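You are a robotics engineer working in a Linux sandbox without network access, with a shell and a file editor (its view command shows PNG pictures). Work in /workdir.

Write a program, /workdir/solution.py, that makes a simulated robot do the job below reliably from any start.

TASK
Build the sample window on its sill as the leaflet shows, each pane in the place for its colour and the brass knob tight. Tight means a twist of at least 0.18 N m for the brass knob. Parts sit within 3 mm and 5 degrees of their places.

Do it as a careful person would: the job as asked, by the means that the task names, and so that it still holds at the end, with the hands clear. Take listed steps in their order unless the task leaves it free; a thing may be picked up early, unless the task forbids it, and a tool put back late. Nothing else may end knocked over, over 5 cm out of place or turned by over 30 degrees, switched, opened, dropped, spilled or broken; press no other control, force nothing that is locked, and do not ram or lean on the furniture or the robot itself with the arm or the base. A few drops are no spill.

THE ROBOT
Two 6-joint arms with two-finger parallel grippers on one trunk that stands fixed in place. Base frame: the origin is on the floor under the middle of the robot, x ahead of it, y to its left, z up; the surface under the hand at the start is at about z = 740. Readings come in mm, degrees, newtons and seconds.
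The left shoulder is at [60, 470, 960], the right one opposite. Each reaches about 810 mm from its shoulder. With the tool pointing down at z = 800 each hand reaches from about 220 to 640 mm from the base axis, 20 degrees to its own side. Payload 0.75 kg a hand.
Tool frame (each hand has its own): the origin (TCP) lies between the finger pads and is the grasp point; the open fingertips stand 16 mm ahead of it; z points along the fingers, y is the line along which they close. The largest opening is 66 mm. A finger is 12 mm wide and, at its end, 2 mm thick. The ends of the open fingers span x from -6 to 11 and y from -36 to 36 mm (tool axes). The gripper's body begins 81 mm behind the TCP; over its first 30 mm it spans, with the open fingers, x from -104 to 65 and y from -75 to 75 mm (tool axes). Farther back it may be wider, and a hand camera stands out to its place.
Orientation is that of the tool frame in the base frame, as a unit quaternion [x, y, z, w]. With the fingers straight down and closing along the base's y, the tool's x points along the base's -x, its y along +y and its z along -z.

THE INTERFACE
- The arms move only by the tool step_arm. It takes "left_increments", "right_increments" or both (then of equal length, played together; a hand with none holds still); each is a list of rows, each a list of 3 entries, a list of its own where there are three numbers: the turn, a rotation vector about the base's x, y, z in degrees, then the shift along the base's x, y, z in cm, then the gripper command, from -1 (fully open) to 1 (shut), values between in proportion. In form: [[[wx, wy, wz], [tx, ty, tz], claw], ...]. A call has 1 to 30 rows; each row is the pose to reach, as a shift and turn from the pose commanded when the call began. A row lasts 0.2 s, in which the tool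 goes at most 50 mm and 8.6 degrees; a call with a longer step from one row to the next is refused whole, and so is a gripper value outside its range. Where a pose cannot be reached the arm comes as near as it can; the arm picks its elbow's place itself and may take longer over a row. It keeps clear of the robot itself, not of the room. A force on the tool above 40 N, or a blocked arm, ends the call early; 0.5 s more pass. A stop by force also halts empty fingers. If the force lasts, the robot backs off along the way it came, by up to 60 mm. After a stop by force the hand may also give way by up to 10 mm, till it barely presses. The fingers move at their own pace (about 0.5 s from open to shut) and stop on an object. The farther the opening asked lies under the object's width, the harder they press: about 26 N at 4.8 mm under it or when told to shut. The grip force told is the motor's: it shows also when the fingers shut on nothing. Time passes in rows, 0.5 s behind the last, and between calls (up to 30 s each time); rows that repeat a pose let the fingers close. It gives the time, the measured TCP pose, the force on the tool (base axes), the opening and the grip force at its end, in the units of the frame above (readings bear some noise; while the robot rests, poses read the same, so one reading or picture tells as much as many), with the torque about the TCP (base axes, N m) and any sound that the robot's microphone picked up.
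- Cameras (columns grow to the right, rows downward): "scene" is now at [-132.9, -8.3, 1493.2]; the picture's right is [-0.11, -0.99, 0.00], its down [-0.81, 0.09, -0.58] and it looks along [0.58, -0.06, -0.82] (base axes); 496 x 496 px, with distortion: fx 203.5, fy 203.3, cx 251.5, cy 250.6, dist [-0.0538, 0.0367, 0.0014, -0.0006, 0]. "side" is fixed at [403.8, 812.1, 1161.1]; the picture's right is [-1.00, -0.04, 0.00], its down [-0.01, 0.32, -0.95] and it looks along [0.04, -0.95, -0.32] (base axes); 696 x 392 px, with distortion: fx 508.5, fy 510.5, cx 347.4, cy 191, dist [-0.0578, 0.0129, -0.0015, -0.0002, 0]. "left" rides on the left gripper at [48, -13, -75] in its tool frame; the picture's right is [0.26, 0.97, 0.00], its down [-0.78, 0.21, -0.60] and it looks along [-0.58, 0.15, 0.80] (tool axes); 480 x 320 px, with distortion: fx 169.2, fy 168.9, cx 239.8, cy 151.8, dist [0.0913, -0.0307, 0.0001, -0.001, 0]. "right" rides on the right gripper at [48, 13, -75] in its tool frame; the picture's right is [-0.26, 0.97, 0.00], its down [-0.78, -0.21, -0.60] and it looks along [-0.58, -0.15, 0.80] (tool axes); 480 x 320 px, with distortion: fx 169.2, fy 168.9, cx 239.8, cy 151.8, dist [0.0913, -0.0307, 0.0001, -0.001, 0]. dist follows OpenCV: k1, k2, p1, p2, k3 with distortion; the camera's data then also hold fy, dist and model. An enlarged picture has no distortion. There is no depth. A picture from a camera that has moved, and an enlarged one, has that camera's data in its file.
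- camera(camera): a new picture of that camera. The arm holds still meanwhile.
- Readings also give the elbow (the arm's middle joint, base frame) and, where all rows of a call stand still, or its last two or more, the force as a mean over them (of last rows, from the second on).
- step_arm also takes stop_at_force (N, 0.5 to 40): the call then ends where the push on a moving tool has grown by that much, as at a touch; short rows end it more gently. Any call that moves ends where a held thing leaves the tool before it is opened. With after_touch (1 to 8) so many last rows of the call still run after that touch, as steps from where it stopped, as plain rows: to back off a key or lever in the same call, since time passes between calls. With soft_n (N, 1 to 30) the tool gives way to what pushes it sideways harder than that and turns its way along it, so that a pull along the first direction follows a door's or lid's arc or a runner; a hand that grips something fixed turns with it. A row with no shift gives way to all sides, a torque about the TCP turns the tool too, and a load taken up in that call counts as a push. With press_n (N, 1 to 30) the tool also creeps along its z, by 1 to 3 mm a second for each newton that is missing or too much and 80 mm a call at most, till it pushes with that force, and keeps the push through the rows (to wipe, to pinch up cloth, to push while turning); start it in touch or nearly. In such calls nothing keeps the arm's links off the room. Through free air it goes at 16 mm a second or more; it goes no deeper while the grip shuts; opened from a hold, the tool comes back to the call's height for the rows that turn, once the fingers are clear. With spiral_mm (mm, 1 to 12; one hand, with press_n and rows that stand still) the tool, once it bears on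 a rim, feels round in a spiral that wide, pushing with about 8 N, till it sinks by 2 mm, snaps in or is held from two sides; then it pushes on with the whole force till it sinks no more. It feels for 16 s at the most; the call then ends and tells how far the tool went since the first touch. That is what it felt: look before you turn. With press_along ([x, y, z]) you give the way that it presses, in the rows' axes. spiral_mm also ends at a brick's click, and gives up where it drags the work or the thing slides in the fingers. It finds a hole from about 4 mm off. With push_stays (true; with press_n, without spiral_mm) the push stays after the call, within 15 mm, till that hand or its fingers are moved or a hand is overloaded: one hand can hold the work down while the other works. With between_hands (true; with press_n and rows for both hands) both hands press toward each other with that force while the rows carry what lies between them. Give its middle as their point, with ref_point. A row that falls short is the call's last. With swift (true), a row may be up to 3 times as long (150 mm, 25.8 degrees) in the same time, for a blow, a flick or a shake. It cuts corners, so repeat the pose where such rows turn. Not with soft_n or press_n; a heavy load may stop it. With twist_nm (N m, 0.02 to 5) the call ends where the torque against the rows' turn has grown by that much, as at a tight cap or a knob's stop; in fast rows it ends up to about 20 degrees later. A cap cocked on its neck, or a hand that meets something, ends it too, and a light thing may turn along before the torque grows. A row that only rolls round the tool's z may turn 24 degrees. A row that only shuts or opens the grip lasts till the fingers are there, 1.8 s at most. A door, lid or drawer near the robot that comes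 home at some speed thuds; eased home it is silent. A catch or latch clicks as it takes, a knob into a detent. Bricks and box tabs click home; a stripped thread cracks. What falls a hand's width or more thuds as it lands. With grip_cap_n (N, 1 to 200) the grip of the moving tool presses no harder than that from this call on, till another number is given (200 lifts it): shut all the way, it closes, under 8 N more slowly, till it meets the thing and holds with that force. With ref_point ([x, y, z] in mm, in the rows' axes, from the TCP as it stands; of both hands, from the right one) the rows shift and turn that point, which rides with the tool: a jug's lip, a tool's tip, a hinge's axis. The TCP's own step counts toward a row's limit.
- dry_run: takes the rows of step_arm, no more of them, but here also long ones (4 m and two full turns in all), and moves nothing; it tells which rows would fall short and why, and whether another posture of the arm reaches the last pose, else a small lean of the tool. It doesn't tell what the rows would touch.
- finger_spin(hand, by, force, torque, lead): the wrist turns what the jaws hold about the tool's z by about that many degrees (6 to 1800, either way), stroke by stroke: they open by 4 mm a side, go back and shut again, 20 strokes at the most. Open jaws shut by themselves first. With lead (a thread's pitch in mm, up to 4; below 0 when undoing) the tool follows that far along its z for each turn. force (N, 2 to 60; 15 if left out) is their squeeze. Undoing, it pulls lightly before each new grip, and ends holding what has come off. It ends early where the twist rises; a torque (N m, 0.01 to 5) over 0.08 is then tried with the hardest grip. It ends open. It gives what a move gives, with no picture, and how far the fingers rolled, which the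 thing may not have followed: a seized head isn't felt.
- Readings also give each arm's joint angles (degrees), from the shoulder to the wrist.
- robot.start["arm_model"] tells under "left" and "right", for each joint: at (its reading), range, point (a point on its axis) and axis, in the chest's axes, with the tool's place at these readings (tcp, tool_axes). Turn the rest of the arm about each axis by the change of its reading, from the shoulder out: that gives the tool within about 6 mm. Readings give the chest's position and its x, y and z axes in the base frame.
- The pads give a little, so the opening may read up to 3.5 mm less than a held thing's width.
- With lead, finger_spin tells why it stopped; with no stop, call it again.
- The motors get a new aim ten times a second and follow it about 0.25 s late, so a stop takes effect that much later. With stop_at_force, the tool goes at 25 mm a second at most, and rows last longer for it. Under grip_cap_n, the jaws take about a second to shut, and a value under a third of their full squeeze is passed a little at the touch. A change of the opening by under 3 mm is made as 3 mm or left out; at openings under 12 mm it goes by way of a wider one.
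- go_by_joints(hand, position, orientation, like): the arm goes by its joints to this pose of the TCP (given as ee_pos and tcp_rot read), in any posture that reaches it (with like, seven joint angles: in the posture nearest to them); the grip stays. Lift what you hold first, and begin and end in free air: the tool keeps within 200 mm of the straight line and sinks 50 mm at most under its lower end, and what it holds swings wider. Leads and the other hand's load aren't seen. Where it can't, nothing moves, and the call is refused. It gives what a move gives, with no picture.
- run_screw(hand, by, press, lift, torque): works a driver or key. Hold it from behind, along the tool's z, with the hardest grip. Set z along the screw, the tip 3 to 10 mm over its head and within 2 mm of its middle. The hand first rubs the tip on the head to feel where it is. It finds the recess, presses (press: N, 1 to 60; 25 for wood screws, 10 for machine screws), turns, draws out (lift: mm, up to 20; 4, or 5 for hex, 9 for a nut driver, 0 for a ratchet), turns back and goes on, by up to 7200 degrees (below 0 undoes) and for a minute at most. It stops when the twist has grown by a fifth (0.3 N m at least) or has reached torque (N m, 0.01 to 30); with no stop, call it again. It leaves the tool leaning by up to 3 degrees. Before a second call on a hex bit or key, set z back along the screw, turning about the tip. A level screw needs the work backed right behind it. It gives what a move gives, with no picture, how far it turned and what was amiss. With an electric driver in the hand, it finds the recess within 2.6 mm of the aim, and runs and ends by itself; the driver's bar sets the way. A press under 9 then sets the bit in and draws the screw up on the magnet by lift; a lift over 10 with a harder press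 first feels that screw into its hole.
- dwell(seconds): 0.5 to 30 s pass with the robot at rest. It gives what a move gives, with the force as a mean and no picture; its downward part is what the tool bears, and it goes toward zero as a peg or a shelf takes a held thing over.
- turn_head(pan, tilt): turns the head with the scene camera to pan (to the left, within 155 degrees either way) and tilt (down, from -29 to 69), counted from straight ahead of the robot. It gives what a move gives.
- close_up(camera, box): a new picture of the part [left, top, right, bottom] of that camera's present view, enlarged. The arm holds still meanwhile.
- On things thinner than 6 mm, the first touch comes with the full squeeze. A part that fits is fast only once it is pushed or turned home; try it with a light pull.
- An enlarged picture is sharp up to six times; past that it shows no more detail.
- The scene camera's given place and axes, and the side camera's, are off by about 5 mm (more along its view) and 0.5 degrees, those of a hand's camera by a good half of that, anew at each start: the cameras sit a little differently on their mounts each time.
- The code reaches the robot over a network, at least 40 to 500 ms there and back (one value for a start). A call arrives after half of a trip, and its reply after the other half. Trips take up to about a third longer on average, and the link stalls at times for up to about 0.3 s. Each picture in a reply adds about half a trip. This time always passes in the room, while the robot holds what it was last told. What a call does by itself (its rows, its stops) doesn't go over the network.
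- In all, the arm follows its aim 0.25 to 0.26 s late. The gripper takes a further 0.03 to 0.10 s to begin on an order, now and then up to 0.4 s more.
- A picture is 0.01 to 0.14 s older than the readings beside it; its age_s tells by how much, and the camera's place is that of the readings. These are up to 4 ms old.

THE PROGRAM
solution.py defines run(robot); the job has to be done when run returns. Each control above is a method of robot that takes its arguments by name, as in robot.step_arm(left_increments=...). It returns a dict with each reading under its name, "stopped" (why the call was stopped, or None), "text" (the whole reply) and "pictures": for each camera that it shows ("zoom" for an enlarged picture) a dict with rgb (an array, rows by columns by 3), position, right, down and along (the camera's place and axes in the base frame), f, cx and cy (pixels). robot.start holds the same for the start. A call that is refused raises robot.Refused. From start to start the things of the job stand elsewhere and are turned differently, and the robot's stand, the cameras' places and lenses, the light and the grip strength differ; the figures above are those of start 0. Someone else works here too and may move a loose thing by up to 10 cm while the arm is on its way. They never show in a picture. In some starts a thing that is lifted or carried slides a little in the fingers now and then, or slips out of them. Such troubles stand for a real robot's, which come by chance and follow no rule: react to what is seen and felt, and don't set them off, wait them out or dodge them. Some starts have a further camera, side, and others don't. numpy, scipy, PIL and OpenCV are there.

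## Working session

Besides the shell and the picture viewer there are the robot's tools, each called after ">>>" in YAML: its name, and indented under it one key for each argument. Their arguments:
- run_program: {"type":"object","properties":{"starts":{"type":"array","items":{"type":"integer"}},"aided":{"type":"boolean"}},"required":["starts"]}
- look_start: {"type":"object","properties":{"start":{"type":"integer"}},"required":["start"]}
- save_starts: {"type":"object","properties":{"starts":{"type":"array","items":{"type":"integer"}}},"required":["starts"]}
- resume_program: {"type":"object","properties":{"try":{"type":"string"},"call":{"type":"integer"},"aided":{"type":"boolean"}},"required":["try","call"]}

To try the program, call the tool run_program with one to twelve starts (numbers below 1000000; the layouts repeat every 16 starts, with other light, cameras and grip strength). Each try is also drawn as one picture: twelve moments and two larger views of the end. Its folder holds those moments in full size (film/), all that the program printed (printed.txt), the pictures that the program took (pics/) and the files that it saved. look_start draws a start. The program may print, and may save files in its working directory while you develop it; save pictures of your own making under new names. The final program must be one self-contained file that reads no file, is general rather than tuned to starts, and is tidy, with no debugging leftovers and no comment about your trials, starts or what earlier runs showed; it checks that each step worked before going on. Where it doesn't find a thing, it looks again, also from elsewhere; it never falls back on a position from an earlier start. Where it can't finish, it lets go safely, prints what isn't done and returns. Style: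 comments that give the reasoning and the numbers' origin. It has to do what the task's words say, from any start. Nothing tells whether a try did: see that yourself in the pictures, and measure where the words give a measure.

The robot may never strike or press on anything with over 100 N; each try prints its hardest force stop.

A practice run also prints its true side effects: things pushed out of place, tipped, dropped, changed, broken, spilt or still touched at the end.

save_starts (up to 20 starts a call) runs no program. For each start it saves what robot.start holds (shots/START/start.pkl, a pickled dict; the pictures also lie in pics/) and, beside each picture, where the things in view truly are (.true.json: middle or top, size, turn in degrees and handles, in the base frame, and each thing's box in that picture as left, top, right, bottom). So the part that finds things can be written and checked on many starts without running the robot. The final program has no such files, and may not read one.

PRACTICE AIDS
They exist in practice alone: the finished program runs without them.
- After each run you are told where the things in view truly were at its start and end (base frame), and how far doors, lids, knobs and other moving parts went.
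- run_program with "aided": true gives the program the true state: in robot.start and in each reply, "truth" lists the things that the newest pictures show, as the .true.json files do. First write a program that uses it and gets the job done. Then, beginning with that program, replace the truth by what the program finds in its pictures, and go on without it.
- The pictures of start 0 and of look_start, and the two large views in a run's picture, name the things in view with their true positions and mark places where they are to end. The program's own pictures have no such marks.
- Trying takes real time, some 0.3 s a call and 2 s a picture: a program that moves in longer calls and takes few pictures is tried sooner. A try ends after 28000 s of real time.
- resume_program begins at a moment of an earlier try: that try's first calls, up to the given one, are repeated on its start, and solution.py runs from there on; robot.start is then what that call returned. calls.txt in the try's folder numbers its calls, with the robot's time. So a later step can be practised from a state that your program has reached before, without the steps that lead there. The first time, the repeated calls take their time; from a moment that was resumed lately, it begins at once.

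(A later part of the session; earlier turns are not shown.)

```bash
cd /workdir; cat src/c_edges.py src/d_world.py
```

```text
# ---------------------------------------------------------------- edges in pictures

def camera_pose(picture):
    axes = np.array([picture['right'], picture['down'], picture['along']]).T
    return frame(picture['position'], Rotation.from_matrix(axes).as_matrix())


def project(picture, camera, points):
    seen = apply(inv(camera), points)
    return seen[..., :2] / np.maximum(seen[..., 2:], 1e-3) * picture['f'] + [picture['cx'], picture['cy']]


def rays(picture, camera, pixels):
    flat = (pixels - [picture['cx'], picture['cy']]) / picture['f']
    ways = np.c_[flat, np.ones(len(flat))] @ camera[:3, :3].T
    return ways / norm(ways, 1)[:, None]


def cast(scene, eye, ways):
    """Traces rays through (name, pose, solid) pieces.

    Gives depth, piece and normal of the first hit, the colour seen, and the first opaque piece.
    """
    count = len(ways)
    depth, piece, normal = np.full((2, count), np.inf), np.full((2, count), -1), np.zeros((2, count, 3))
    for k, (_, pose, solid) in enumerate(scene):
        centre = apply(pose, solid.middle) - eye
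        near = np.flatnonzero(centre @ centre - (ways @ centre) ** 2 < solid.half @ solid.half)
        if not len(near):
            continue
        faces = solid.planes[:, :3] @ pose[:3, :3].T
        slant = ways[near] @ faces.T
        slant[np.abs(slant) < 1e-12] = 1e-12
        along = -(solid.planes[:, 3] + faces @ (eye - pose[:3, 3])) / slant
        entries = np.where(slant < 0, along, -np.inf)
        entry, layer = entries.max(1), int(solid.stuff in OPACITY)
        hit = (entry < np.where(slant > 0, along, np.inf).min(1)) & (entry > 0) & (entry < depth[layer, near])
        i = near[hit]
        depth[layer, i], piece[layer, i], normal[layer, i] = entry[hit], k, faces[entries.argmax(1)[hit]]
    glass = depth[1] < depth[0]
    colours = np.array([COLOURS[s.stuff] for _, _, s in scene] + [COLOURS['unknown']], float)
    cover = (np.array([OPACITY.get(s.stuff, 1) for _, _, s in scene] + [0])[piece[1]] * glass)[:, None]
    colour = colours[piece[0]] * (.74 + .26 * normal[0, :, 2:]) * (1 - cover) + .85 * cover * colours[piece[1]]
    first = glass.astype(int), np.arange(count)
    return depth[first], piece[first], normal[first], colour, piece[0]


def edge_points(picture, camera, scene, names, spacing=7):
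    """Points on the named things' edges, spacing pixels apart: place, direction, piece, edge."""
    size, found = np.array(picture['rgb'].shape[1::-1]), [np.zeros((0, 8))]
    for k, (name, pose, solid) in enumerate(scene):
        if name not in names:
            continue
        corners = apply(pose, solid.corners)
        depth, pixels = apply(inv(camera), corners)[:, 2], project(picture, camera, corners)
        if depth.max() < 10 or depth.min() > 10 and ((pixels.max(0) < 0) | (pixels.min(0) > size)).any():
            continue
        for e, (a, b) in enumerate(solid.edges):
            length = norm(pixels[a] - pixels[b])
            if length < 2.5:
                continue
            n = int(np.clip(length / spacing, 1, 300))
            t = (np.arange(n) + .5) / n
            if min(depth[a], depth[b]) > 10:
                t = t * depth[a] / (t * depth[a] + (1 - t) * depth[b])
            line = corners[b] - corners[a]
            found.append(np.c_[corners[a] + t[:, None] * line, np.tile([*unit(line), k, e], (n, 1))])
    found = np.vstack(found)
    pixels = project(picture, camera, found[:, :3])
    ahead = apply(inv(camera), found[:, :3])[:, 2] > 15
    return found[ahead & (pixels > 5).all(1) & (pixels < size - 6).all(1)]


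def visible_edges(picture, camera, scene, names):
    """Those edge points that should show, with their pixel, normal and expected colour step."""
    found = edge_points(picture, camera, scene, names)
    points, own, eye = found[:, :3], found[:, 6].astype(int), camera[:3, 3]
    pixels = project(picture, camera, points)
    along = project(picture, camera, points + .1 * found[:, 3:6]) - pixels
    across = along[:, ::-1] * [1, -1] / (norm(along, 1)[:, None] + 1e-12)
    # Four rays across each point tell what lies on both sides, and whether that is wide enough.
    probes = np.vstack([pixels + k * across for k in (-2.5, -.3, .3, 2.5)])
    depth, piece, normal, colour, behind = (a.reshape(4, len(points), *a.shape[1:])
                                            for a in cast(scene, eye, rays(picture, camera, probes)))
    distance = norm(points - eye, 1)
    close = .5 + 6 * distance / picture['f']
    labels = {}
    surface = np.array([labels.setdefault((n, s.stuff), len(labels)) for n, _, s in scene] + [-1])[piece]
    stuffs = np.array([s.stuff for _, _, s in scene] + ['unknown'])
    facing = (normal[:-1] * normal[1:]).sum(2)
    same = surface[1] == surface[2]
    jump = np.abs(np.minimum(depth[1], 1e5) - np.minimum(depth[2], 1e5)) > 2 * close
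    shows = (((piece[1:3] == own) & (np.abs(depth[1:3] - distance) < close)).any(0)
             & (depth[1:3].min(0) > distance - close) & (surface[0] == surface[1]) & (surface[2] == surface[3])
             & (~same | ((facing[1] < .75) | jump) & (facing[0] > .9) & (facing[2] > .9) & (stuffs[own] != 'finger'))
             & ~(stuffs[piece] == 'robot').any(0))
    edges = dict(point=points, pixel=pixels, across=across, piece=own, line=own * 1000 + found[:, 7],
                 step=np.log(colour[3] / colour[0]),
                 vague=np.outer((stuffs[behind] == 'unknown').any(0), (.6, .4, .3))
                 + np.outer((stuffs[piece] == 'brass').any(0), (.8, .06, .02)))
    return {k: v[shows] for k, v in edges.items()}


# Log colour as brightness, red against blue, and green against both.
OPPONENTS = np.array([[1, 1, 1], [1.5, 0, -1.5], [-1, 2, -1]]).T / 3


def edge_matches(picture, edges, doubt, keep=5):
    """The likeliest picture edges across each point (doubt: pixels): offsets and weights."""
    reach = int(np.clip(3 * doubt.max() + 2, 5, 70))
    steps = np.arange(-reach - 3, reach + 4.)
    line = edges['pixel'][:, None] + steps[:, None] * edges['across'][:, None]
    along, image, profile = edges['across'][:, None, ::-1] * [1, -1], picture['rgb'].astype(np.float32), 0
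    for k in range(-2, 3):
        at = (line + k * along).astype(np.float32)
        profile += cv2.remap(image, at[..., 0], at[..., 1], cv2.INTER_LINEAR, borderMode=cv2.BORDER_REPLICATE) / 5
    slope = norm(profile[:, 3:-1] - profile[:, 1:-3], 2)
    before, here, after = slope[:, :-2], slope[:, 1:-1], slope[:, 2:]
    offset = steps[3:-3] + .5 * (before - after) / np.minimum(before - 2 * here + after, -1e-6)
    log = np.log(profile + 6)
    step = (log[:, 5:-1] + log[:, 6:] - log[:, 1:-5] - log[:, :-6]) / 2 @ OPPONENTS
    expected = (edges['step'] @ OPPONENTS)[:, None]
    # Shading changes brightness much more than hue, glints on brass yet more; an unknown background leaves both open.
    width = [.25, .06, .04] + [.25, .35, .35] * np.abs(expected) + edges['vague'][:, None]
    contrast = norm(step * [1, 2, 2], 2)
    weight = ((here > before) & (here >= after)) * np.exp(-.5 * (((step - expected) / width) ** 2).sum(2))
    weight *= contrast ** 2 / (contrast ** 2 + .08 ** 2) * here ** 2 / (here ** 2 + 8 ** 2)
    best = np.argsort(-weight * np.exp(-.5 * (steps[3:-3] / (2 * doubt[:, None] + 3)) ** 2), 1)[:, :keep]
    return np.take_along_axis(offset, best, 1), np.take_along_axis(weight, best, 1)


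def edge_slopes(picture, camera, edges):
    """How far each point moves across its edge (pixels) per small motion about the base origin."""
    seen, across = apply(inv(camera), edges['point']), edges['across']
    push = np.c_[across, -(across * seen[:, :2]).sum(1) / seen[:, 2]] * picture['f'] / seen[:, 2:] @ camera[:3, :3].T
    return np.c_[push, np.cross(edges['point'], push)]


class EdgeFit:
    """Robust fit of a state with unit prior to edge points that each have several matches."""
    STRAY = .03  # weight of the guess that none of a point's matches is its edge

    def __init__(self, slopes, offsets, weights, share, noise, prior):
        self.slopes, self.offsets, self.weights = slopes, offsets, weights
        self.share, self.noise, self.prior = share, noise, prior

    def likeness(self, moved, width, rows=slice(None)):
        return self.weights[rows] * np.exp(-.5 * ((moved[..., None] - self.offsets[rows]) / width[:, None]) ** 2)

    def merit(self, moved, width, rows=slice(None)):
        return (self.share[rows] * np.log1p(self.likeness(moved, width, rows).sum(-1) / self.STRAY)).sum(-1)

    def value(self, state):
        return self.merit(self.slopes @ state, 1.5 * self.noise) - .5 * norm(state - self.prior) ** 2

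    def settle(self, state, blurs):
        """Reweighted least squares from coarse to fine: state, information, matched share."""
        for blur in blurs:
            width = np.hypot(self.noise, blur)
            trust = self.likeness(self.slopes @ state, width)
            trust /= trust.sum(1, keepdims=True) + self.STRAY
            gain = self.share / width ** 2
            information = np.eye(len(state)) + (self.slopes.T * gain * trust.sum(1)) @ self.slopes
            state = np.linalg.solve(information, self.prior + self.slopes.T @ (gain * (trust * self.offsets).sum(1)))
        return state, information, trust.sum(1)

    def solve(self, groups, rng):
        """Settles from where it stands, then from random starts within each group of directions."""
        best = self.settle(np.zeros(len(self.prior)), (2, 1.4, 1, .5, 0, 0))
        for ways in groups:
            slopes = self.slopes @ ways
            doubt = norm(slopes, 1)
            rows = rng.permutation(np.flatnonzero(doubt > 1.5))[:250]
            if len(rows) < 5:
                continue
            start, tries = best[0], rng.normal(size=(1200, ways.shape[1])) * rng.uniform(.3, 1.5, (1200, 1))
            merits = self.merit(self.slopes[rows] @ start + tries @ slopes[rows].T,
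                                np.hypot(self.noise, .25 * doubt)[rows], rows) - .5 * (tries ** 2).sum(1)
            for k in np.argsort(-merits)[:5]:
                found = self.settle(start + ways @ tries[k], [b * doubt for b in (.25, .18, .12, .07, .04, .02, 0, 0)])
                if self.value(found[0]) > self.value(best[0]):
                    best = found
        return best


# ---------------------------------------------------------------- the estimate of robot and parts

# Errors of one arm and their size before any picture: its joints' zeros (the wrist's make up most
# of the stated 2 to 6 degrees), their give under gravity, their play (which changes with each
# move), the seat of its fingers and that of its camera.
ARM_ERRORS = {'zero': np.radians([1, .6, .6, 2, 2, 2.5]), 'flex': np.full(6, .4 * DEG), 'play': np.full(6, .07 * DEG),
              'tool': spread(.8, .3), 'mount': spread(2.2, .3)}
PADS = np.array([3, 0, -1.5, 0, -.3 * DEG, 0])  # "the tool" here is the TCP moved to the pads' middle line
PARTS = {'sill': 'sill', 'post block': 'post block', 'pane block': 'pane block', 'mullion': 'mullion',
         'near stile': 'stile', 'far stile': 'stile', 'first bar': 'bar', 'second bar': 'bar',
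         'rail': 'rail', 'knob': 'knob', 'leaflet': 'leaflet', 'level': 'level', **{tint: tint for tint in OPACITY}}
STILES, BARS, OBSTACLES = ('far stile', 'near stile'), ('first bar', 'second bar'), {'leaflet', 'level'}
SEEN = .3  # of a part's edges 0.4 to 0.9 match where it is, and under 0.3 where it is not
# How a part's edges fit some pictures: their points, the share matched, and a score that favours
# many matched lines over long ones, as it is the short ones that tell how far a part has slid.
Match = collections.namedtuple('Match', 'count share score', defaults=(0, 0, 0))


@functools.cache
def corners_of(name):
    return np.vstack([s.corners for s in SHAPES[PARTS[name]]])


@functools.cache
def middle_of(name):
    solids = SHAPES[PARTS[name]]
    return np.average([s.middle for s in solids], 0, [s.half.prod() for s in solids])


class World:
    """A Kalman filter over the robot's errors and the parts' poses.

    A part's pose is kept relative to its carrier: the table (None), a hand or another part.
    """

    def __init__(self):
        sizes = {'scene': spread(4, .5)}
        sizes.update({(hand, k): v for hand in SIDES for k, v in ARM_ERRORS.items()})
        self.errors = {key: np.zeros(6) for key in sizes}
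        self.errors.update({(hand, 'tool'): PADS.copy() for hand in SIDES})
        sizes.update({name: spread(1, 1) for name in PARTS})
        self.slot = {key: slice(6 * i, 6 * i + 6) for i, key in enumerate(sizes)}
        self.cov = np.diag(np.concatenate(list(sizes.values())) ** 2)
        self.carrier, self.relative, self.free_spots = {}, {}, []
        self.fallen = set()  # parts that have had a fall, and so may be taken for lying on another side
        self.joints, self.opening, self.mount, self.scene_camera = {}, {}, {}, None
        self.table = box((330, 680), pm(480), (TABLE - 20, TABLE), 'table')  # within reach; measured later
        self.rng = np.random.default_rng(0)

    def snapshot(self):
        return {key: getattr(self, key).copy() for key in ('errors', 'cov', 'carrier', 'relative')}

    def restore(self, snapshot):
        vars(self).update({key: value.copy() for key, value in snapshot.items()})

    def bent_chain(self, hand, q):
        """The arm's true frames at these readings, the joints' motions and gravity's levers."""
        frames = chain(hand, q)
        axes = np.array([f[:3, 'xyz'.index(a)] for f, a in zip(frames, JOINT_AXES)])
        pivots = np.array([f[:3, 3] for f in frames[:6]])
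        levers = np.cross(axes, backed(frames[6], HAND / 2)[:3, 3] - pivots)[:, 2] / 500
        e = {k: self.errors[hand, k] for k in ARM_ERRORS}
        *frames, tcp = chain(hand, q + e['zero'] + e['play'] + e['flex'] * levers)
        return frames + [tcp @ nudge(e['tool'])], np.c_[np.cross(pivots, axes), axes].T, levers

    def locate(self, name, joints=None):
        """Pose of a hand or part, and its motion about the base origin per change of the state."""
        if name is None:
            return np.eye(4), np.zeros((6, len(self.cov)))
        if name in SIDES:
            frames, motions, levers = self.bent_chain(name, (joints or self.joints)[name])
            slopes = np.zeros((6, len(self.cov)))
            slopes[:, self.slot[name, 'tool']] = adjoint(frames[6])
            slopes[:, self.slot[name, 'zero']] = slopes[:, self.slot[name, 'play']] = motions
            slopes[:, self.slot[name, 'flex']] = motions * levers
            return frames[6], slopes
        pose, slopes = self.locate(self.carrier[name], joints)
        pose = pose @ self.relative[name]
        slopes[:, self.slot[name]] += adjoint(pose)
        return pose, slopes

    def camera(self, camera, joints=None):
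        if camera == 'scene':
            key, (pose, slopes) = 'scene', self.locate(None)
            pose = self.scene_camera
        else:
            key, (pose, slopes) = (camera, 'mount'), self.locate(camera, joints)
            pose = pose @ inv(nudge(self.errors[camera, 'tool'])) @ self.mount[camera]
            slopes[:, self.slot[camera, 'tool']] = 0
        pose = pose @ nudge(self.errors[key])
        slopes[:, self.slot[key]] += adjoint(pose)
        return pose, slopes

    def pose(self, name):
        return self.locate(name)[0]

    def doubt(self, name, against):
        """Standard deviations of a part's pose relative to another, in its own axes."""
        pose, slopes = self.locate(name)
        slopes = adjoint(inv(pose)) @ (slopes - self.locate(against)[1])
        return np.sqrt(np.diag(slopes @ self.cov @ slopes.T))

    def readings_for(self, hand, pose):
        """The joint readings at which the tool truly has this pose; NaN if it is too far."""
        q = inverse(hand, frame(10 * unit(shoulder(hand) - pose[:3, 3])) @ pose)  # a guess, surer in reach
        for _ in range(5):
            if np.isnan(q).any():
                break
            q = inverse(hand, pose @ inv(self.bent_chain(hand, q)[0][6]) @ forward(hand, q))
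        return q

    def put(self, name, carrier, relative, sizes, about=np.eye(4)):
        """Starts a part's estimate afresh."""
        self.carrier[name], self.relative[name] = carrier, relative
        self.cov[self.slot[name]] = self.cov[:, self.slot[name]] = 0
        self.loosen(name, sizes, about)

    def load_of(self, carrier):
        return [name for name, its in self.carrier.items() if its == carrier]

    def forget(self, name):
        for part in self.load_of(name):
            self.forget(part)
        self.carrier.pop(name, None)
        self.relative.pop(name, None)

    def loosen(self, name, sizes, about=np.eye(4)):
        """Adds doubt to a part's pose, about and along the axes of a frame in the part."""
        root = adjoint(about) * sizes
        self.cov[self.slot[name], self.slot[name]] += root @ root.T

    def moved(self, hand, q):
        """Takes new joint readings; the farther the arm went, the less is known of its play."""
        if hand in self.joints:
            kept, slot = np.exp(-np.abs(q - self.joints[hand]).max() / (30 * DEG)), self.slot[hand, 'play']
            self.errors[hand, 'play'] *= kept
            self.cov[slot] *= kept
            self.cov[:, slot] *= kept
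            self.cov[slot, slot] += np.diag(ARM_ERRORS['play'] ** 2 * (1 - kept ** 2))
        self.joints[hand] = q

    def held(self, hand):
        return next(iter(self.load_of(hand)), None)

    def pieces(self, names, joints=None):
        poses = {name: self.locate(name, joints)[0] for name in names}
        return [(name, pose, s) for name, pose in poses.items() for s in SHAPES[PARTS[name]]]

    def scene(self, picture):
        """All that a picture may show, as (name, pose, solid)."""
        scene = [('table', np.eye(4), self.table), ('deck', np.eye(4), DECK)] + self.pieces(self.carrier, picture['joints'])
        for hand in SIDES:
            frames = self.bent_chain(hand, picture['joints'][hand])[0]
            own = hand == picture['camera']
            scene += [(hand if own and s.stuff == 'finger' else 'robot', pose, s)
                      for pose, s in fingers(frames[6], picture['opening'][hand], FINGER_SOLIDS)]
            if not own:
                scene += [('robot', frames[6], s) for s in HAND_BODY + [LENS_BOX[hand]]]
                scene += [('robot', frames[k], s) for k, s in ARM_LINKS.items()]
        return scene

    def measure(self, picture, names, root):
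        """One picture's edge points as rows of the fit; root spans the present doubt."""
        camera, camera_slopes = self.camera(picture['camera'], picture['joints'])
        scene = self.scene(picture)
        edges = visible_edges(picture, camera, scene, names)
        if not len(edges['point']):
            return None
        owners, push = np.array([name for name, _, _ in scene])[edges['piece']], edge_slopes(picture, camera, edges)
        slopes = -push @ camera_slopes
        for name in set(owners):
            slopes[owners == name] += push[owners == name] @ self.locate(name, picture['joints'])[1]
        # Points of one line share its error; the shapes themselves are good to some 0.15 mm.
        _, line, count = np.unique(edges['line'], return_inverse=True, return_counts=True)
        noise = np.hypot(.6, np.where(owners == picture['camera'], .6, .15) * norm(push[:, :3], 1))
        return (slopes, *edge_matches(picture, edges, norm(slopes @ root, 1)), count[line] ** -.5, noise, owners)

    def absorb(self, pictures, names=None):
        """Fits the state to the pictures. Gives the Match of each part with its load."""
        names = set(self.carrier) - OBSTACLES | set(SIDES) if names is None else set(names)
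        root, seen = np.linalg.cholesky(self.cov), collections.defaultdict(Match)
        unroot, total, doubt = np.linalg.inv(root), np.zeros(len(root)), root
        groups = [np.linalg.qr((self.camera(c)[1] @ root).T)[0] for c in sorted({p['camera'] for p in pictures})]
        keys = [(hand, 'mount') for hand in SIDES if hand in names] + [name for name in self.carrier if name in names]
        groups += [np.linalg.qr(unroot[:, self.slot[key]])[0] for key in keys]
        for attempt in range(6):
            rows = [r for r in (self.measure(p, names, doubt) for p in pictures) if r]
            if not rows:
                return seen
            slopes, offsets, weights, share, noise, owners = (np.concatenate(c) for c in zip(*rows))
            fit = EdgeFit(slopes @ root, offsets, weights, share, noise, -total)
            step, information, matched = fit.solve(groups if attempt == 0 else [], self.rng)
            total += step
            change = root @ step
            for key in self.errors:
                self.errors[key] = self.errors[key] + change[self.slot[key]]
            for name in self.relative:
                self.relative[name] = self.relative[name] @ nudge(change[self.slot[name]])
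            doubt = root @ np.linalg.cholesky(np.linalg.inv(information))
            if np.percentile(np.abs(fit.slopes @ step), 98) < 1.5:
                break
        self.cov = doubt @ doubt.T
        for name in names:
            its = np.isin(owners, [name, *self.load_of(name)])
            if its.any():
                weight = share[its] ** 1.5
                seen[name] = Match(its.sum(), matched[its].mean(), weight @ (matched[its] - SEEN - .05) / np.sqrt(weight.sum()))
        return seen
```

```bash
cd /workdir; cat src/e_rig.py; cat dev/devtools.py
```

```text
# ---------------------------------------------------------------- moving and looking

# Each joint stops this far short of its aim (dry friction), and gravity holds it this far off;
# both were read from slow sweeps. The sag is learnt further from every free move.
FRICTION = np.radians([.17, 1.25, .38, .22, .3, .1])
SAG = np.radians([0, -1.4, -.4, 0, 0, 0])
# Every row that moves lands off by chance, by this much (standard deviation of repeated moves).
SCATTER = spread(.4, .1)
FULL_OPENING = 66


class Setback(Exception):
    """A step did not work out; the job looks again and takes it anew."""


def between(a, b, share):
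    """The pose that share of the way from a to b."""
    return a @ nudge(gap(a, b) * share)


class Rig:
    """The robot's controls, in terms of true poses."""

    def __init__(self, robot):
        self.robot, self.world = robot, World()
        self.aim, self.sag = {}, {hand: SAG.copy() for hand in SIDES}
        self.claw, self.bite = dict.fromkeys(SIDES, -1.), dict.fromkeys(SIDES, 0)
        self.lenses = robot.start['pictures']
        self.read(robot.start)
        for hand in SIDES:
            self.aim[hand] = self.world.joints[hand]
            self.world.mount[hand] = inv(forward(hand, self.aim[hand])) @ camera_pose(self.lenses[hand])
        self.world.scene_camera = camera_pose(self.lenses['scene'])

    def read(self, reply):
        self.reply = reply
        for hand in SIDES:
            axes = Rotation.from_quat(reply[hand + '_tcp_rot']).as_matrix()
            self.take_pose(hand, frame(reply[hand + '_ee_pos'], axes))
            self.world.opening[hand] = reply[hand + '_grip_width']

    def take_pose(self, hand, pose):
        q = inverse(hand, pose)
        if not np.isnan(q).any():
            self.world.moved(hand, q)

    def play(self, hand, aims):
        """Sends joint aims as rows. False if the robot cut them short."""
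        steps = [self.aim[hand]]
        for aim in aims:
            step = gap(forward(hand, steps[-1]), forward(hand, aim))
            count = int(max(norm(step[:3]) / 45, norm(step[3:]) / (7.5 * DEG))) + 1
            steps += list(np.linspace(steps[-1], aim, count + 1)[1:])
        for first in range(1, len(steps), 30):
            start, rows = forward(hand, self.aim[hand]), []
            for aim in steps[first:first + 30]:
                pose = forward(hand, aim)
                swing = Rotation.from_matrix(pose[:3, :3] @ start[:3, :3].T).as_rotvec(degrees=True)
                rows.append([swing.tolist(), ((pose - start)[:3, 3] / 10).tolist(), self.claw[hand]])
            self.read(self.robot.step_arm(**{hand + '_increments': rows}))
            self.aim[hand] = aim
            cut = self.reply['stopped'] or any(s in self.reply['text'] for s in ('now the measured', 'out of reach'))
            if cut:
                # Rows count from the commanded pose, which a cut leaves unknown; so it is set anew.
                self.aim[hand] = self.world.joints[hand] + self.sag[hand]
                with contextlib.suppress(self.robot.Refused):
                    self.jump(hand, forward(hand, self.aim[hand]))
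            for side in SIDES:
                name = self.world.held(side)
                if name and self.claw[side] == 1 and self.world.opening[side] < self.bite[side] - 2.5:
                    self.world.forget(name)
                    raise Setback(f'the {name} slipped out of the {side} hand')
            if cut:
                return False
        return True

    def leads(self, hand, path):
        """The aims for a path of joint readings, each ahead by its friction, and that friction's sign."""
        aims, last, drive = [], self.world.joints[hand], np.zeros(6)
        for q in path:
            drive = np.clip(drive + (q - last) / (.08 * DEG), -1, 1)
            aims.append(q + self.sag[hand] + FRICTION * drive)
            last = q
        return aims, drive

    def glide(self, hand, path, free=True):
        """Follows joint readings and ends with no joint strained. free: nothing is touched on the way."""
        aims, drive = self.leads(hand, path)
        done = self.play(hand, aims + aims[-1:] * 2 + [path[-1] + self.sag[hand]])
        if done and free:
            self.sag[hand] += .5 * (np.abs(drive) > .9) * np.clip(path[-1] - self.world.joints[hand], -DEG, DEG)
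        return done

    def travel(self, hand, corners):
        """Goes through joint readings at up to 30 mm and 6 degrees a row, easing in and out."""
        path = []
        for a, b in zip([self.world.joints[hand]] + corners, corners):
            poses = [forward(hand, q) for q in np.linspace(a, b, 9)]
            steps = np.array([gap(p, q) for p, q in zip(poses, poses[1:])])
            count = int(8 * max(norm(steps[:, :3], 1).max() / 30, norm(steps[:, 3:], 1).max() / (6 * DEG))) + 2
            t = np.arange(1, count + 1) / count
            path += list(a + (b - a) * (t - np.sin(2 * np.pi * t) / (4 * np.pi))[:, None])
        if not self.glide(hand, path):
            raise Setback(f'the {hand} arm was stopped on its way')

    def slide(self, hand, target, step=8, free=True, start=None):
        """Moves the tool along a straight line to a true pose, step mm a row."""
        start = self.world.pose(hand) if start is None else start
        way = gap(start, target)
        count = int(max(norm(way[:3]) / step, norm(way[3:]) / (step * .4 * DEG))) + 1
        path = [self.world.readings_for(hand, between(start, target, k / count)) for k in range(1, count + 1)]
        if min(map(joint_room, path)) < -2 * DEG:
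            raise Setback(f'the {hand} arm cannot reach there')
        return self.glide(hand, path, free)

    def reach(self, hand, target, points, tolerance, step=5):
        """Slides to a pose, and corrects until points of the tool are within tolerance of theirs."""
        for attempt in range(8):
            if not self.slide(hand, target, step):
                break
            miss = apply(self.world.pose(hand), points) - apply(target, points)
            if norm(miss * (1, 1, .6), 1).max() < tolerance * (1 + attempt / 8):
                return
        raise Setback(f'the {hand} hand does not get to its place')

    def swoop(self, hand, target, trim, tips):
        """Rises, then comes down on a pose so that every joint slides in the last row.

        A row's scatter is a few tenths of a mm only if all joints follow it; with some of them
        stuck it grows to 2 mm. trim: what earlier swoops fell short by. Gives this one's share.
        """
        q, pose = self.world.readings_for(hand, target), target
        scatter = norm([self.world.readings_for(hand, pose @ nudge(d)) - q for d in np.diag(SCATTER)], 0)
        down = q - self.world.readings_for(hand, raised(pose, 1))
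        way = np.where(down + scatter * (0, .1, .1, 0, 0, 0) > 0, 1, -1)
        for height in range(4, 20):
            stroke = way * np.maximum(4 * scatter, np.abs(down) * height)
            if (apply(forward(hand, q - stroke), tips) - apply(forward(hand, q), tips))[:, 2].min() > 3:
                break
        aim, slack = q + self.sag[hand] + FRICTION * way + trim, 2 * FRICTION * way
        top = aim - slack - 1.6 * stroke
        self.play(hand, [top, top, top + slack * (0, .5, 0, 0, 0, 0), top + slack * (.5, .9, .5, .5, .5, .5),
                         aim - stroke, aim, aim])
        self.feel(hand)
        return q - self.world.joints[hand]

    def dip(self, hand, depth):
        """One row straight down from a swoop's end, whose joints have no slack left to take up."""
        q = self.world.joints[hand]
        aim = self.aim[hand] + self.world.readings_for(hand, raised(self.world.pose(hand), -depth)) - q
        self.play(hand, [aim, aim])

    def grip(self, hand, opening, rows=4):
        self.claw[hand], self.bite[hand] = float(np.clip(1 - 2 * opening / FULL_OPENING, -1, 1)), 0
        self.play(hand, [self.aim[hand]] * rows)
        self.bite[hand] = self.world.opening[hand]

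    def twist(self, hand, point):
        """The torque (N m) on the tool about the upright through a point, from the last reply."""
        lever = (self.world.pose(hand)[:3, 3] - point) / 1000
        return self.reply[hand + '_moment'][2] + np.cross(lever, self.reply[hand + '_contact_force'])[2]

    def jump(self, hand, pose):
        """Goes by joints to a pose as read; after that the commanded pose is known exactly."""
        q, sign = inverse(hand, pose), -SIDES[hand]
        like = np.insert(np.degrees(q) * [sign, 1, 1, sign, 1, sign], 2, 0)
        self.read(self.robot.go_by_joints(hand=hand, position=pose[:3, 3].tolist(), like=like.tolist(),
                                          orientation=Rotation.from_matrix(pose[:3, :3]).as_quat().tolist()))
        self.aim[hand] = q

    def pixels(self, camera, points):
        """Where points fall in the camera's own, distorted picture, and which of them it shows."""
        lens = self.lenses[camera]
        seen = apply(inv(self.world.camera(camera)[0]), points)
        flat = seen[:, :2] / np.maximum(seen[:, 2:], 1)
        r2 = np.minimum((flat ** 2).sum(1, keepdims=True), 2.5)
        k1, k2 = lens.get('dist', (0, 0))[:2]
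        pixels = flat * (1 + k1 * r2 + k2 * r2 ** 2) * lens['f'] + [lens['cx'], lens['cy']]
        return pixels, (seen[:, 2] > 10) & (pixels > 0).all(1) & (pixels < lens['rgb'].shape[1::-1]).all(1)

    def shoot(self, camera, points=None, margin=0):
        """A close-up of some points and margin mm round them (None if out of view), or of all."""
        size = np.array(self.lenses[camera]['rgb'].shape[1::-1])
        low, high = np.zeros(2), size
        if points is not None:
            shifts = np.vstack([np.zeros(3), np.eye(3), -np.eye(3)]) * margin
            pixels, shown = self.pixels(camera, (np.reshape(points, (-1, 1, 3)) + shifts).reshape(-1, 3))
            if not shown.any():
                return None
            low, high = pixels[shown].min(0), pixels[shown].max(0)
        span = size * np.clip(((high - low) / size).max(), 1 / 6, 1)  # sharp up to six times
        corner = np.clip((low + high - span) / 2, 0, size - span)
        reply = self.robot.close_up(camera=camera, box=np.round(np.r_[corner, corner + span]).astype(int).tolist())
        picture = dict(reply['pictures']['zoom'], camera=camera)
        if camera in SIDES:
            self.take_pose(camera, camera_pose(picture) @ inv(self.world.mount[camera]))
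        return dict(picture, joints=dict(self.world.joints), opening=dict(self.world.opening))

    def feel(self, hand):
        """Reads the hand's pose from a picture, which gives it with less noise than a move does."""
        self.shoot(hand)

    def shots(self, *views):
        """Close-ups, each given as shoot's arguments."""
        return [picture for picture in (self.shoot(*view) for view in views) if picture]
# ---- development only
import pickle, copy, time, os
np.set_printoptions(precision=2, suppress=True, linewidth=200)
class Tap:
    def __init__(s, robot):
        s._r = robot; s.start = robot.start; s.Refused = robot.Refused; s.calls = []; s.n = 0
    def __getattr__(s, k):
        f = getattr(s._r, k)
        def call(**a):
            r = f(**a); s.n += 1
            s.calls.append((k, a, {x: v for x, v in r.items() if x != 'pictures'}))
            extra = [x for x in r.get('text', '').split('\n') if x and not x.startswith(('left_', 'right_', 'clock', 'chest', 'head pan', 'left joints allow', 'right joints allow', 'stops so far'))] if k not in ('close_up', 'camera') else []
            if extra or r.get('stopped'): print('   #%d' % s.n, k, r.get('stopped'), extra)
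            return r
        return call
LOOKS = []
def overlay(world, p, scale=1):
    cam = world.camera(p['camera'], p['joints'])[0]; sc = world.scene(p)
    im = cv2.resize(p['rgb'], None, fx=scale, fy=scale, interpolation=cv2.INTER_CUBIC).copy()
    e = visible_edges(p, cam, sc, set(world.carrier) | set(SIDES))
    for u in e['pixel']: cv2.circle(im, tuple(np.round(((u + .5) * scale - .5) * 8).astype(int).tolist()), 6, (255, 0, 0), -1, cv2.LINE_AA, 3)
    return im
_absorb = World.absorb
TAP = [None]
def absorb(self, pictures, names=None):
    before = copy.deepcopy({k: v.corners if k == 'table' else v for k, v in self.__dict__.items()}); t = time.process_time()
    out = _absorb(self, pictures, names)
    t = time.process_time() - t
    if TAP[0] is not None:
        n = len(LOOKS); LOOKS.append(0)
        with open('looks.pkl', 'ab') as f: pickle.dump(dict(before=before, pictures=[dict(p, rgb=cv2.imencode('.png', p['rgb'], [16, 1])[1]) if not p.get('_seen') else p['_seen'] for p in pictures], names=names, call=TAP[0].n, out={k: tuple(v) for k, v in out.items()}), f)
        for k, p in enumerate(pictures): p.setdefault('_seen', (n, k))
        print('  look %d (#%d) %.1fs' % (n, TAP[0].n, t), ' '.join(p['camera'][0] for p in pictures), ', '.join('%s %d %.2f' % (k, *v[:2]) for k, v in sorted(out.items())))
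        ims = [overlay(self, p) for p in pictures[:4]]; H = max(i.shape[0] for i in ims)
        cv2.imwrite('look%03d.jpg' % n, np.hstack([np.pad(i, ((0, H - i.shape[0]), (0, 4), (0, 0))) for i in ims])[..., ::-1], [1, 88])
    return out
World.absorb = absorb
def dump(tap, extra=None):
    pickle.dump(dict(calls=tap.calls, start=tap.start, extra=extra), open('log.pkl', 'wb'))
def at(x, y, z, yaw): return frame((x, y, z)) @ turn('z', yaw * DEG)
def from_truth(world, things):
    kind = {'window mullion': ('mullion', 768), 'frosted pane': ('frosted', 781), 'bronze pane': ('bronze', 781), 'tinted pane': ('blue', 781), 'solar pane': ('green', 781), 'head rail': ('rail', 749), 'brass knob': ('knob', 740), 'post block': ('post block', 768), 'window sill': ('sill', 770), 'pane block': ('pane block', 760)}
    stiles = ['near stile', 'far stile']; bars = ['first bar', 'second bar']
    for t in sorted(things, key=lambda t: t['centre'][0]):
        if t['name'] == 'window stile': n, z = stiles.pop(0), 768
        elif t['name'] == 'glazing bar': n, z = bars.pop(0), 748
        elif t['name'] in kind: n, z = kind[t['name']]
        else: continue
        world.put(n, None, at(*t['centre'][:2], z, t['yaw']), spread((3, 3, .5), (.2, .2, 2)))
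def desc(hand,g,pose):
    T=pose@g.pose; c=apply(g.pose,(0,0,PAD))
    return '%s w%d at(%d,%d) tilt %d az %d cam%s'%(hand[0].upper(),g.width,round(c[0]),round(c[2]),round(np.degrees(np.arccos(np.clip(-T[2,2],-1,1)))),round(np.degrees(np.arctan2(T[1,2],T[0,2]))),'up' if T[2,0]>.05 else 'dn' if T[2,0]<-.05 else '')
def which_layout(truth):
    c={t['name']:t['centre'] for t in truth}
    return min(LAY,key=lambda k:sum(norm(np.array(c[n][:2])-LAY[k][i][:2]) for i,n in enumerate(('window sill','post block','pane block')) if n in c))
def save_state(job, tap, label):
    d = dict(table=job.world.table.corners, seated={k: vars(v) for k, v in job.seats.items()}, world={k: v for k, v in job.world.__dict__.items() if k != 'table'}, rig={k: v for k, v in job.rig.__dict__.items() if k not in ('robot', 'world', 'reply')},
             job={k: v for k, v in job.__dict__.items() if k not in ('robot', 'rig', 'world', 'planner', 'finder', 'seats')}, call=tap.n)
    d['rig']['lenses'] = {c: dict(p, rgb=np.broadcast_to(np.uint8(0), p['rgb'].shape).shape) for c, p in d['rig']['lenses'].items()}
    dump(tap); pickle.dump(d, open('state_%s.pkl' % label.replace(' ', '_'), 'wb')); print('== %s (call %d, %.0f s)' % (label, tap.n, job.rig.reply['clock']))
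def load_state(tap, blob):
    import base64, zlib
    d = pickle.loads(zlib.decompress(base64.b64decode(blob))); job = Job.__new__(Job); rig = Rig.__new__(Rig); w = World(); w.__dict__.update(d['world'])
    rig.__dict__.update(d['rig']); rig.lenses = {c: dict(p, rgb=np.zeros(p['rgb'], np.uint8)) for c, p in rig.lenses.items()}
    rig.robot, rig.world = tap, w; job.__dict__.update(d['job']); job.robot, job.rig, job.world, job.planner = tap, rig, w, Planner(w); job.finder = Finder(w); w.table = Solid(d['table'], 'table'); job.seats = {k: Seat.__new__(Seat) for k in d['seated']}; [vars(job.seats[k]).update(v) for k, v in d['seated'].items()]; tap.n = d['call']
    rig.read(tap.dwell(seconds=.5)); return job

def load_log(d):
    L = pickle.load(open(d + '/log.pkl', 'rb')) if os.path.exists(d + '/log.pkl') else {}
    if 'looks' not in L:
        L['looks'] = looks = []
        with open(d + '/looks.pkl', 'rb') as f:
            while f.peek(1):
                k = pickle.load(f); k['pictures'] = [looks[p[0]]['pictures'][p[1]] if isinstance(p, tuple) else dict(p, rgb=cv2.imdecode(p['rgb'], 1)) for p in k['pictures']]; looks.append(k)
    return L
```

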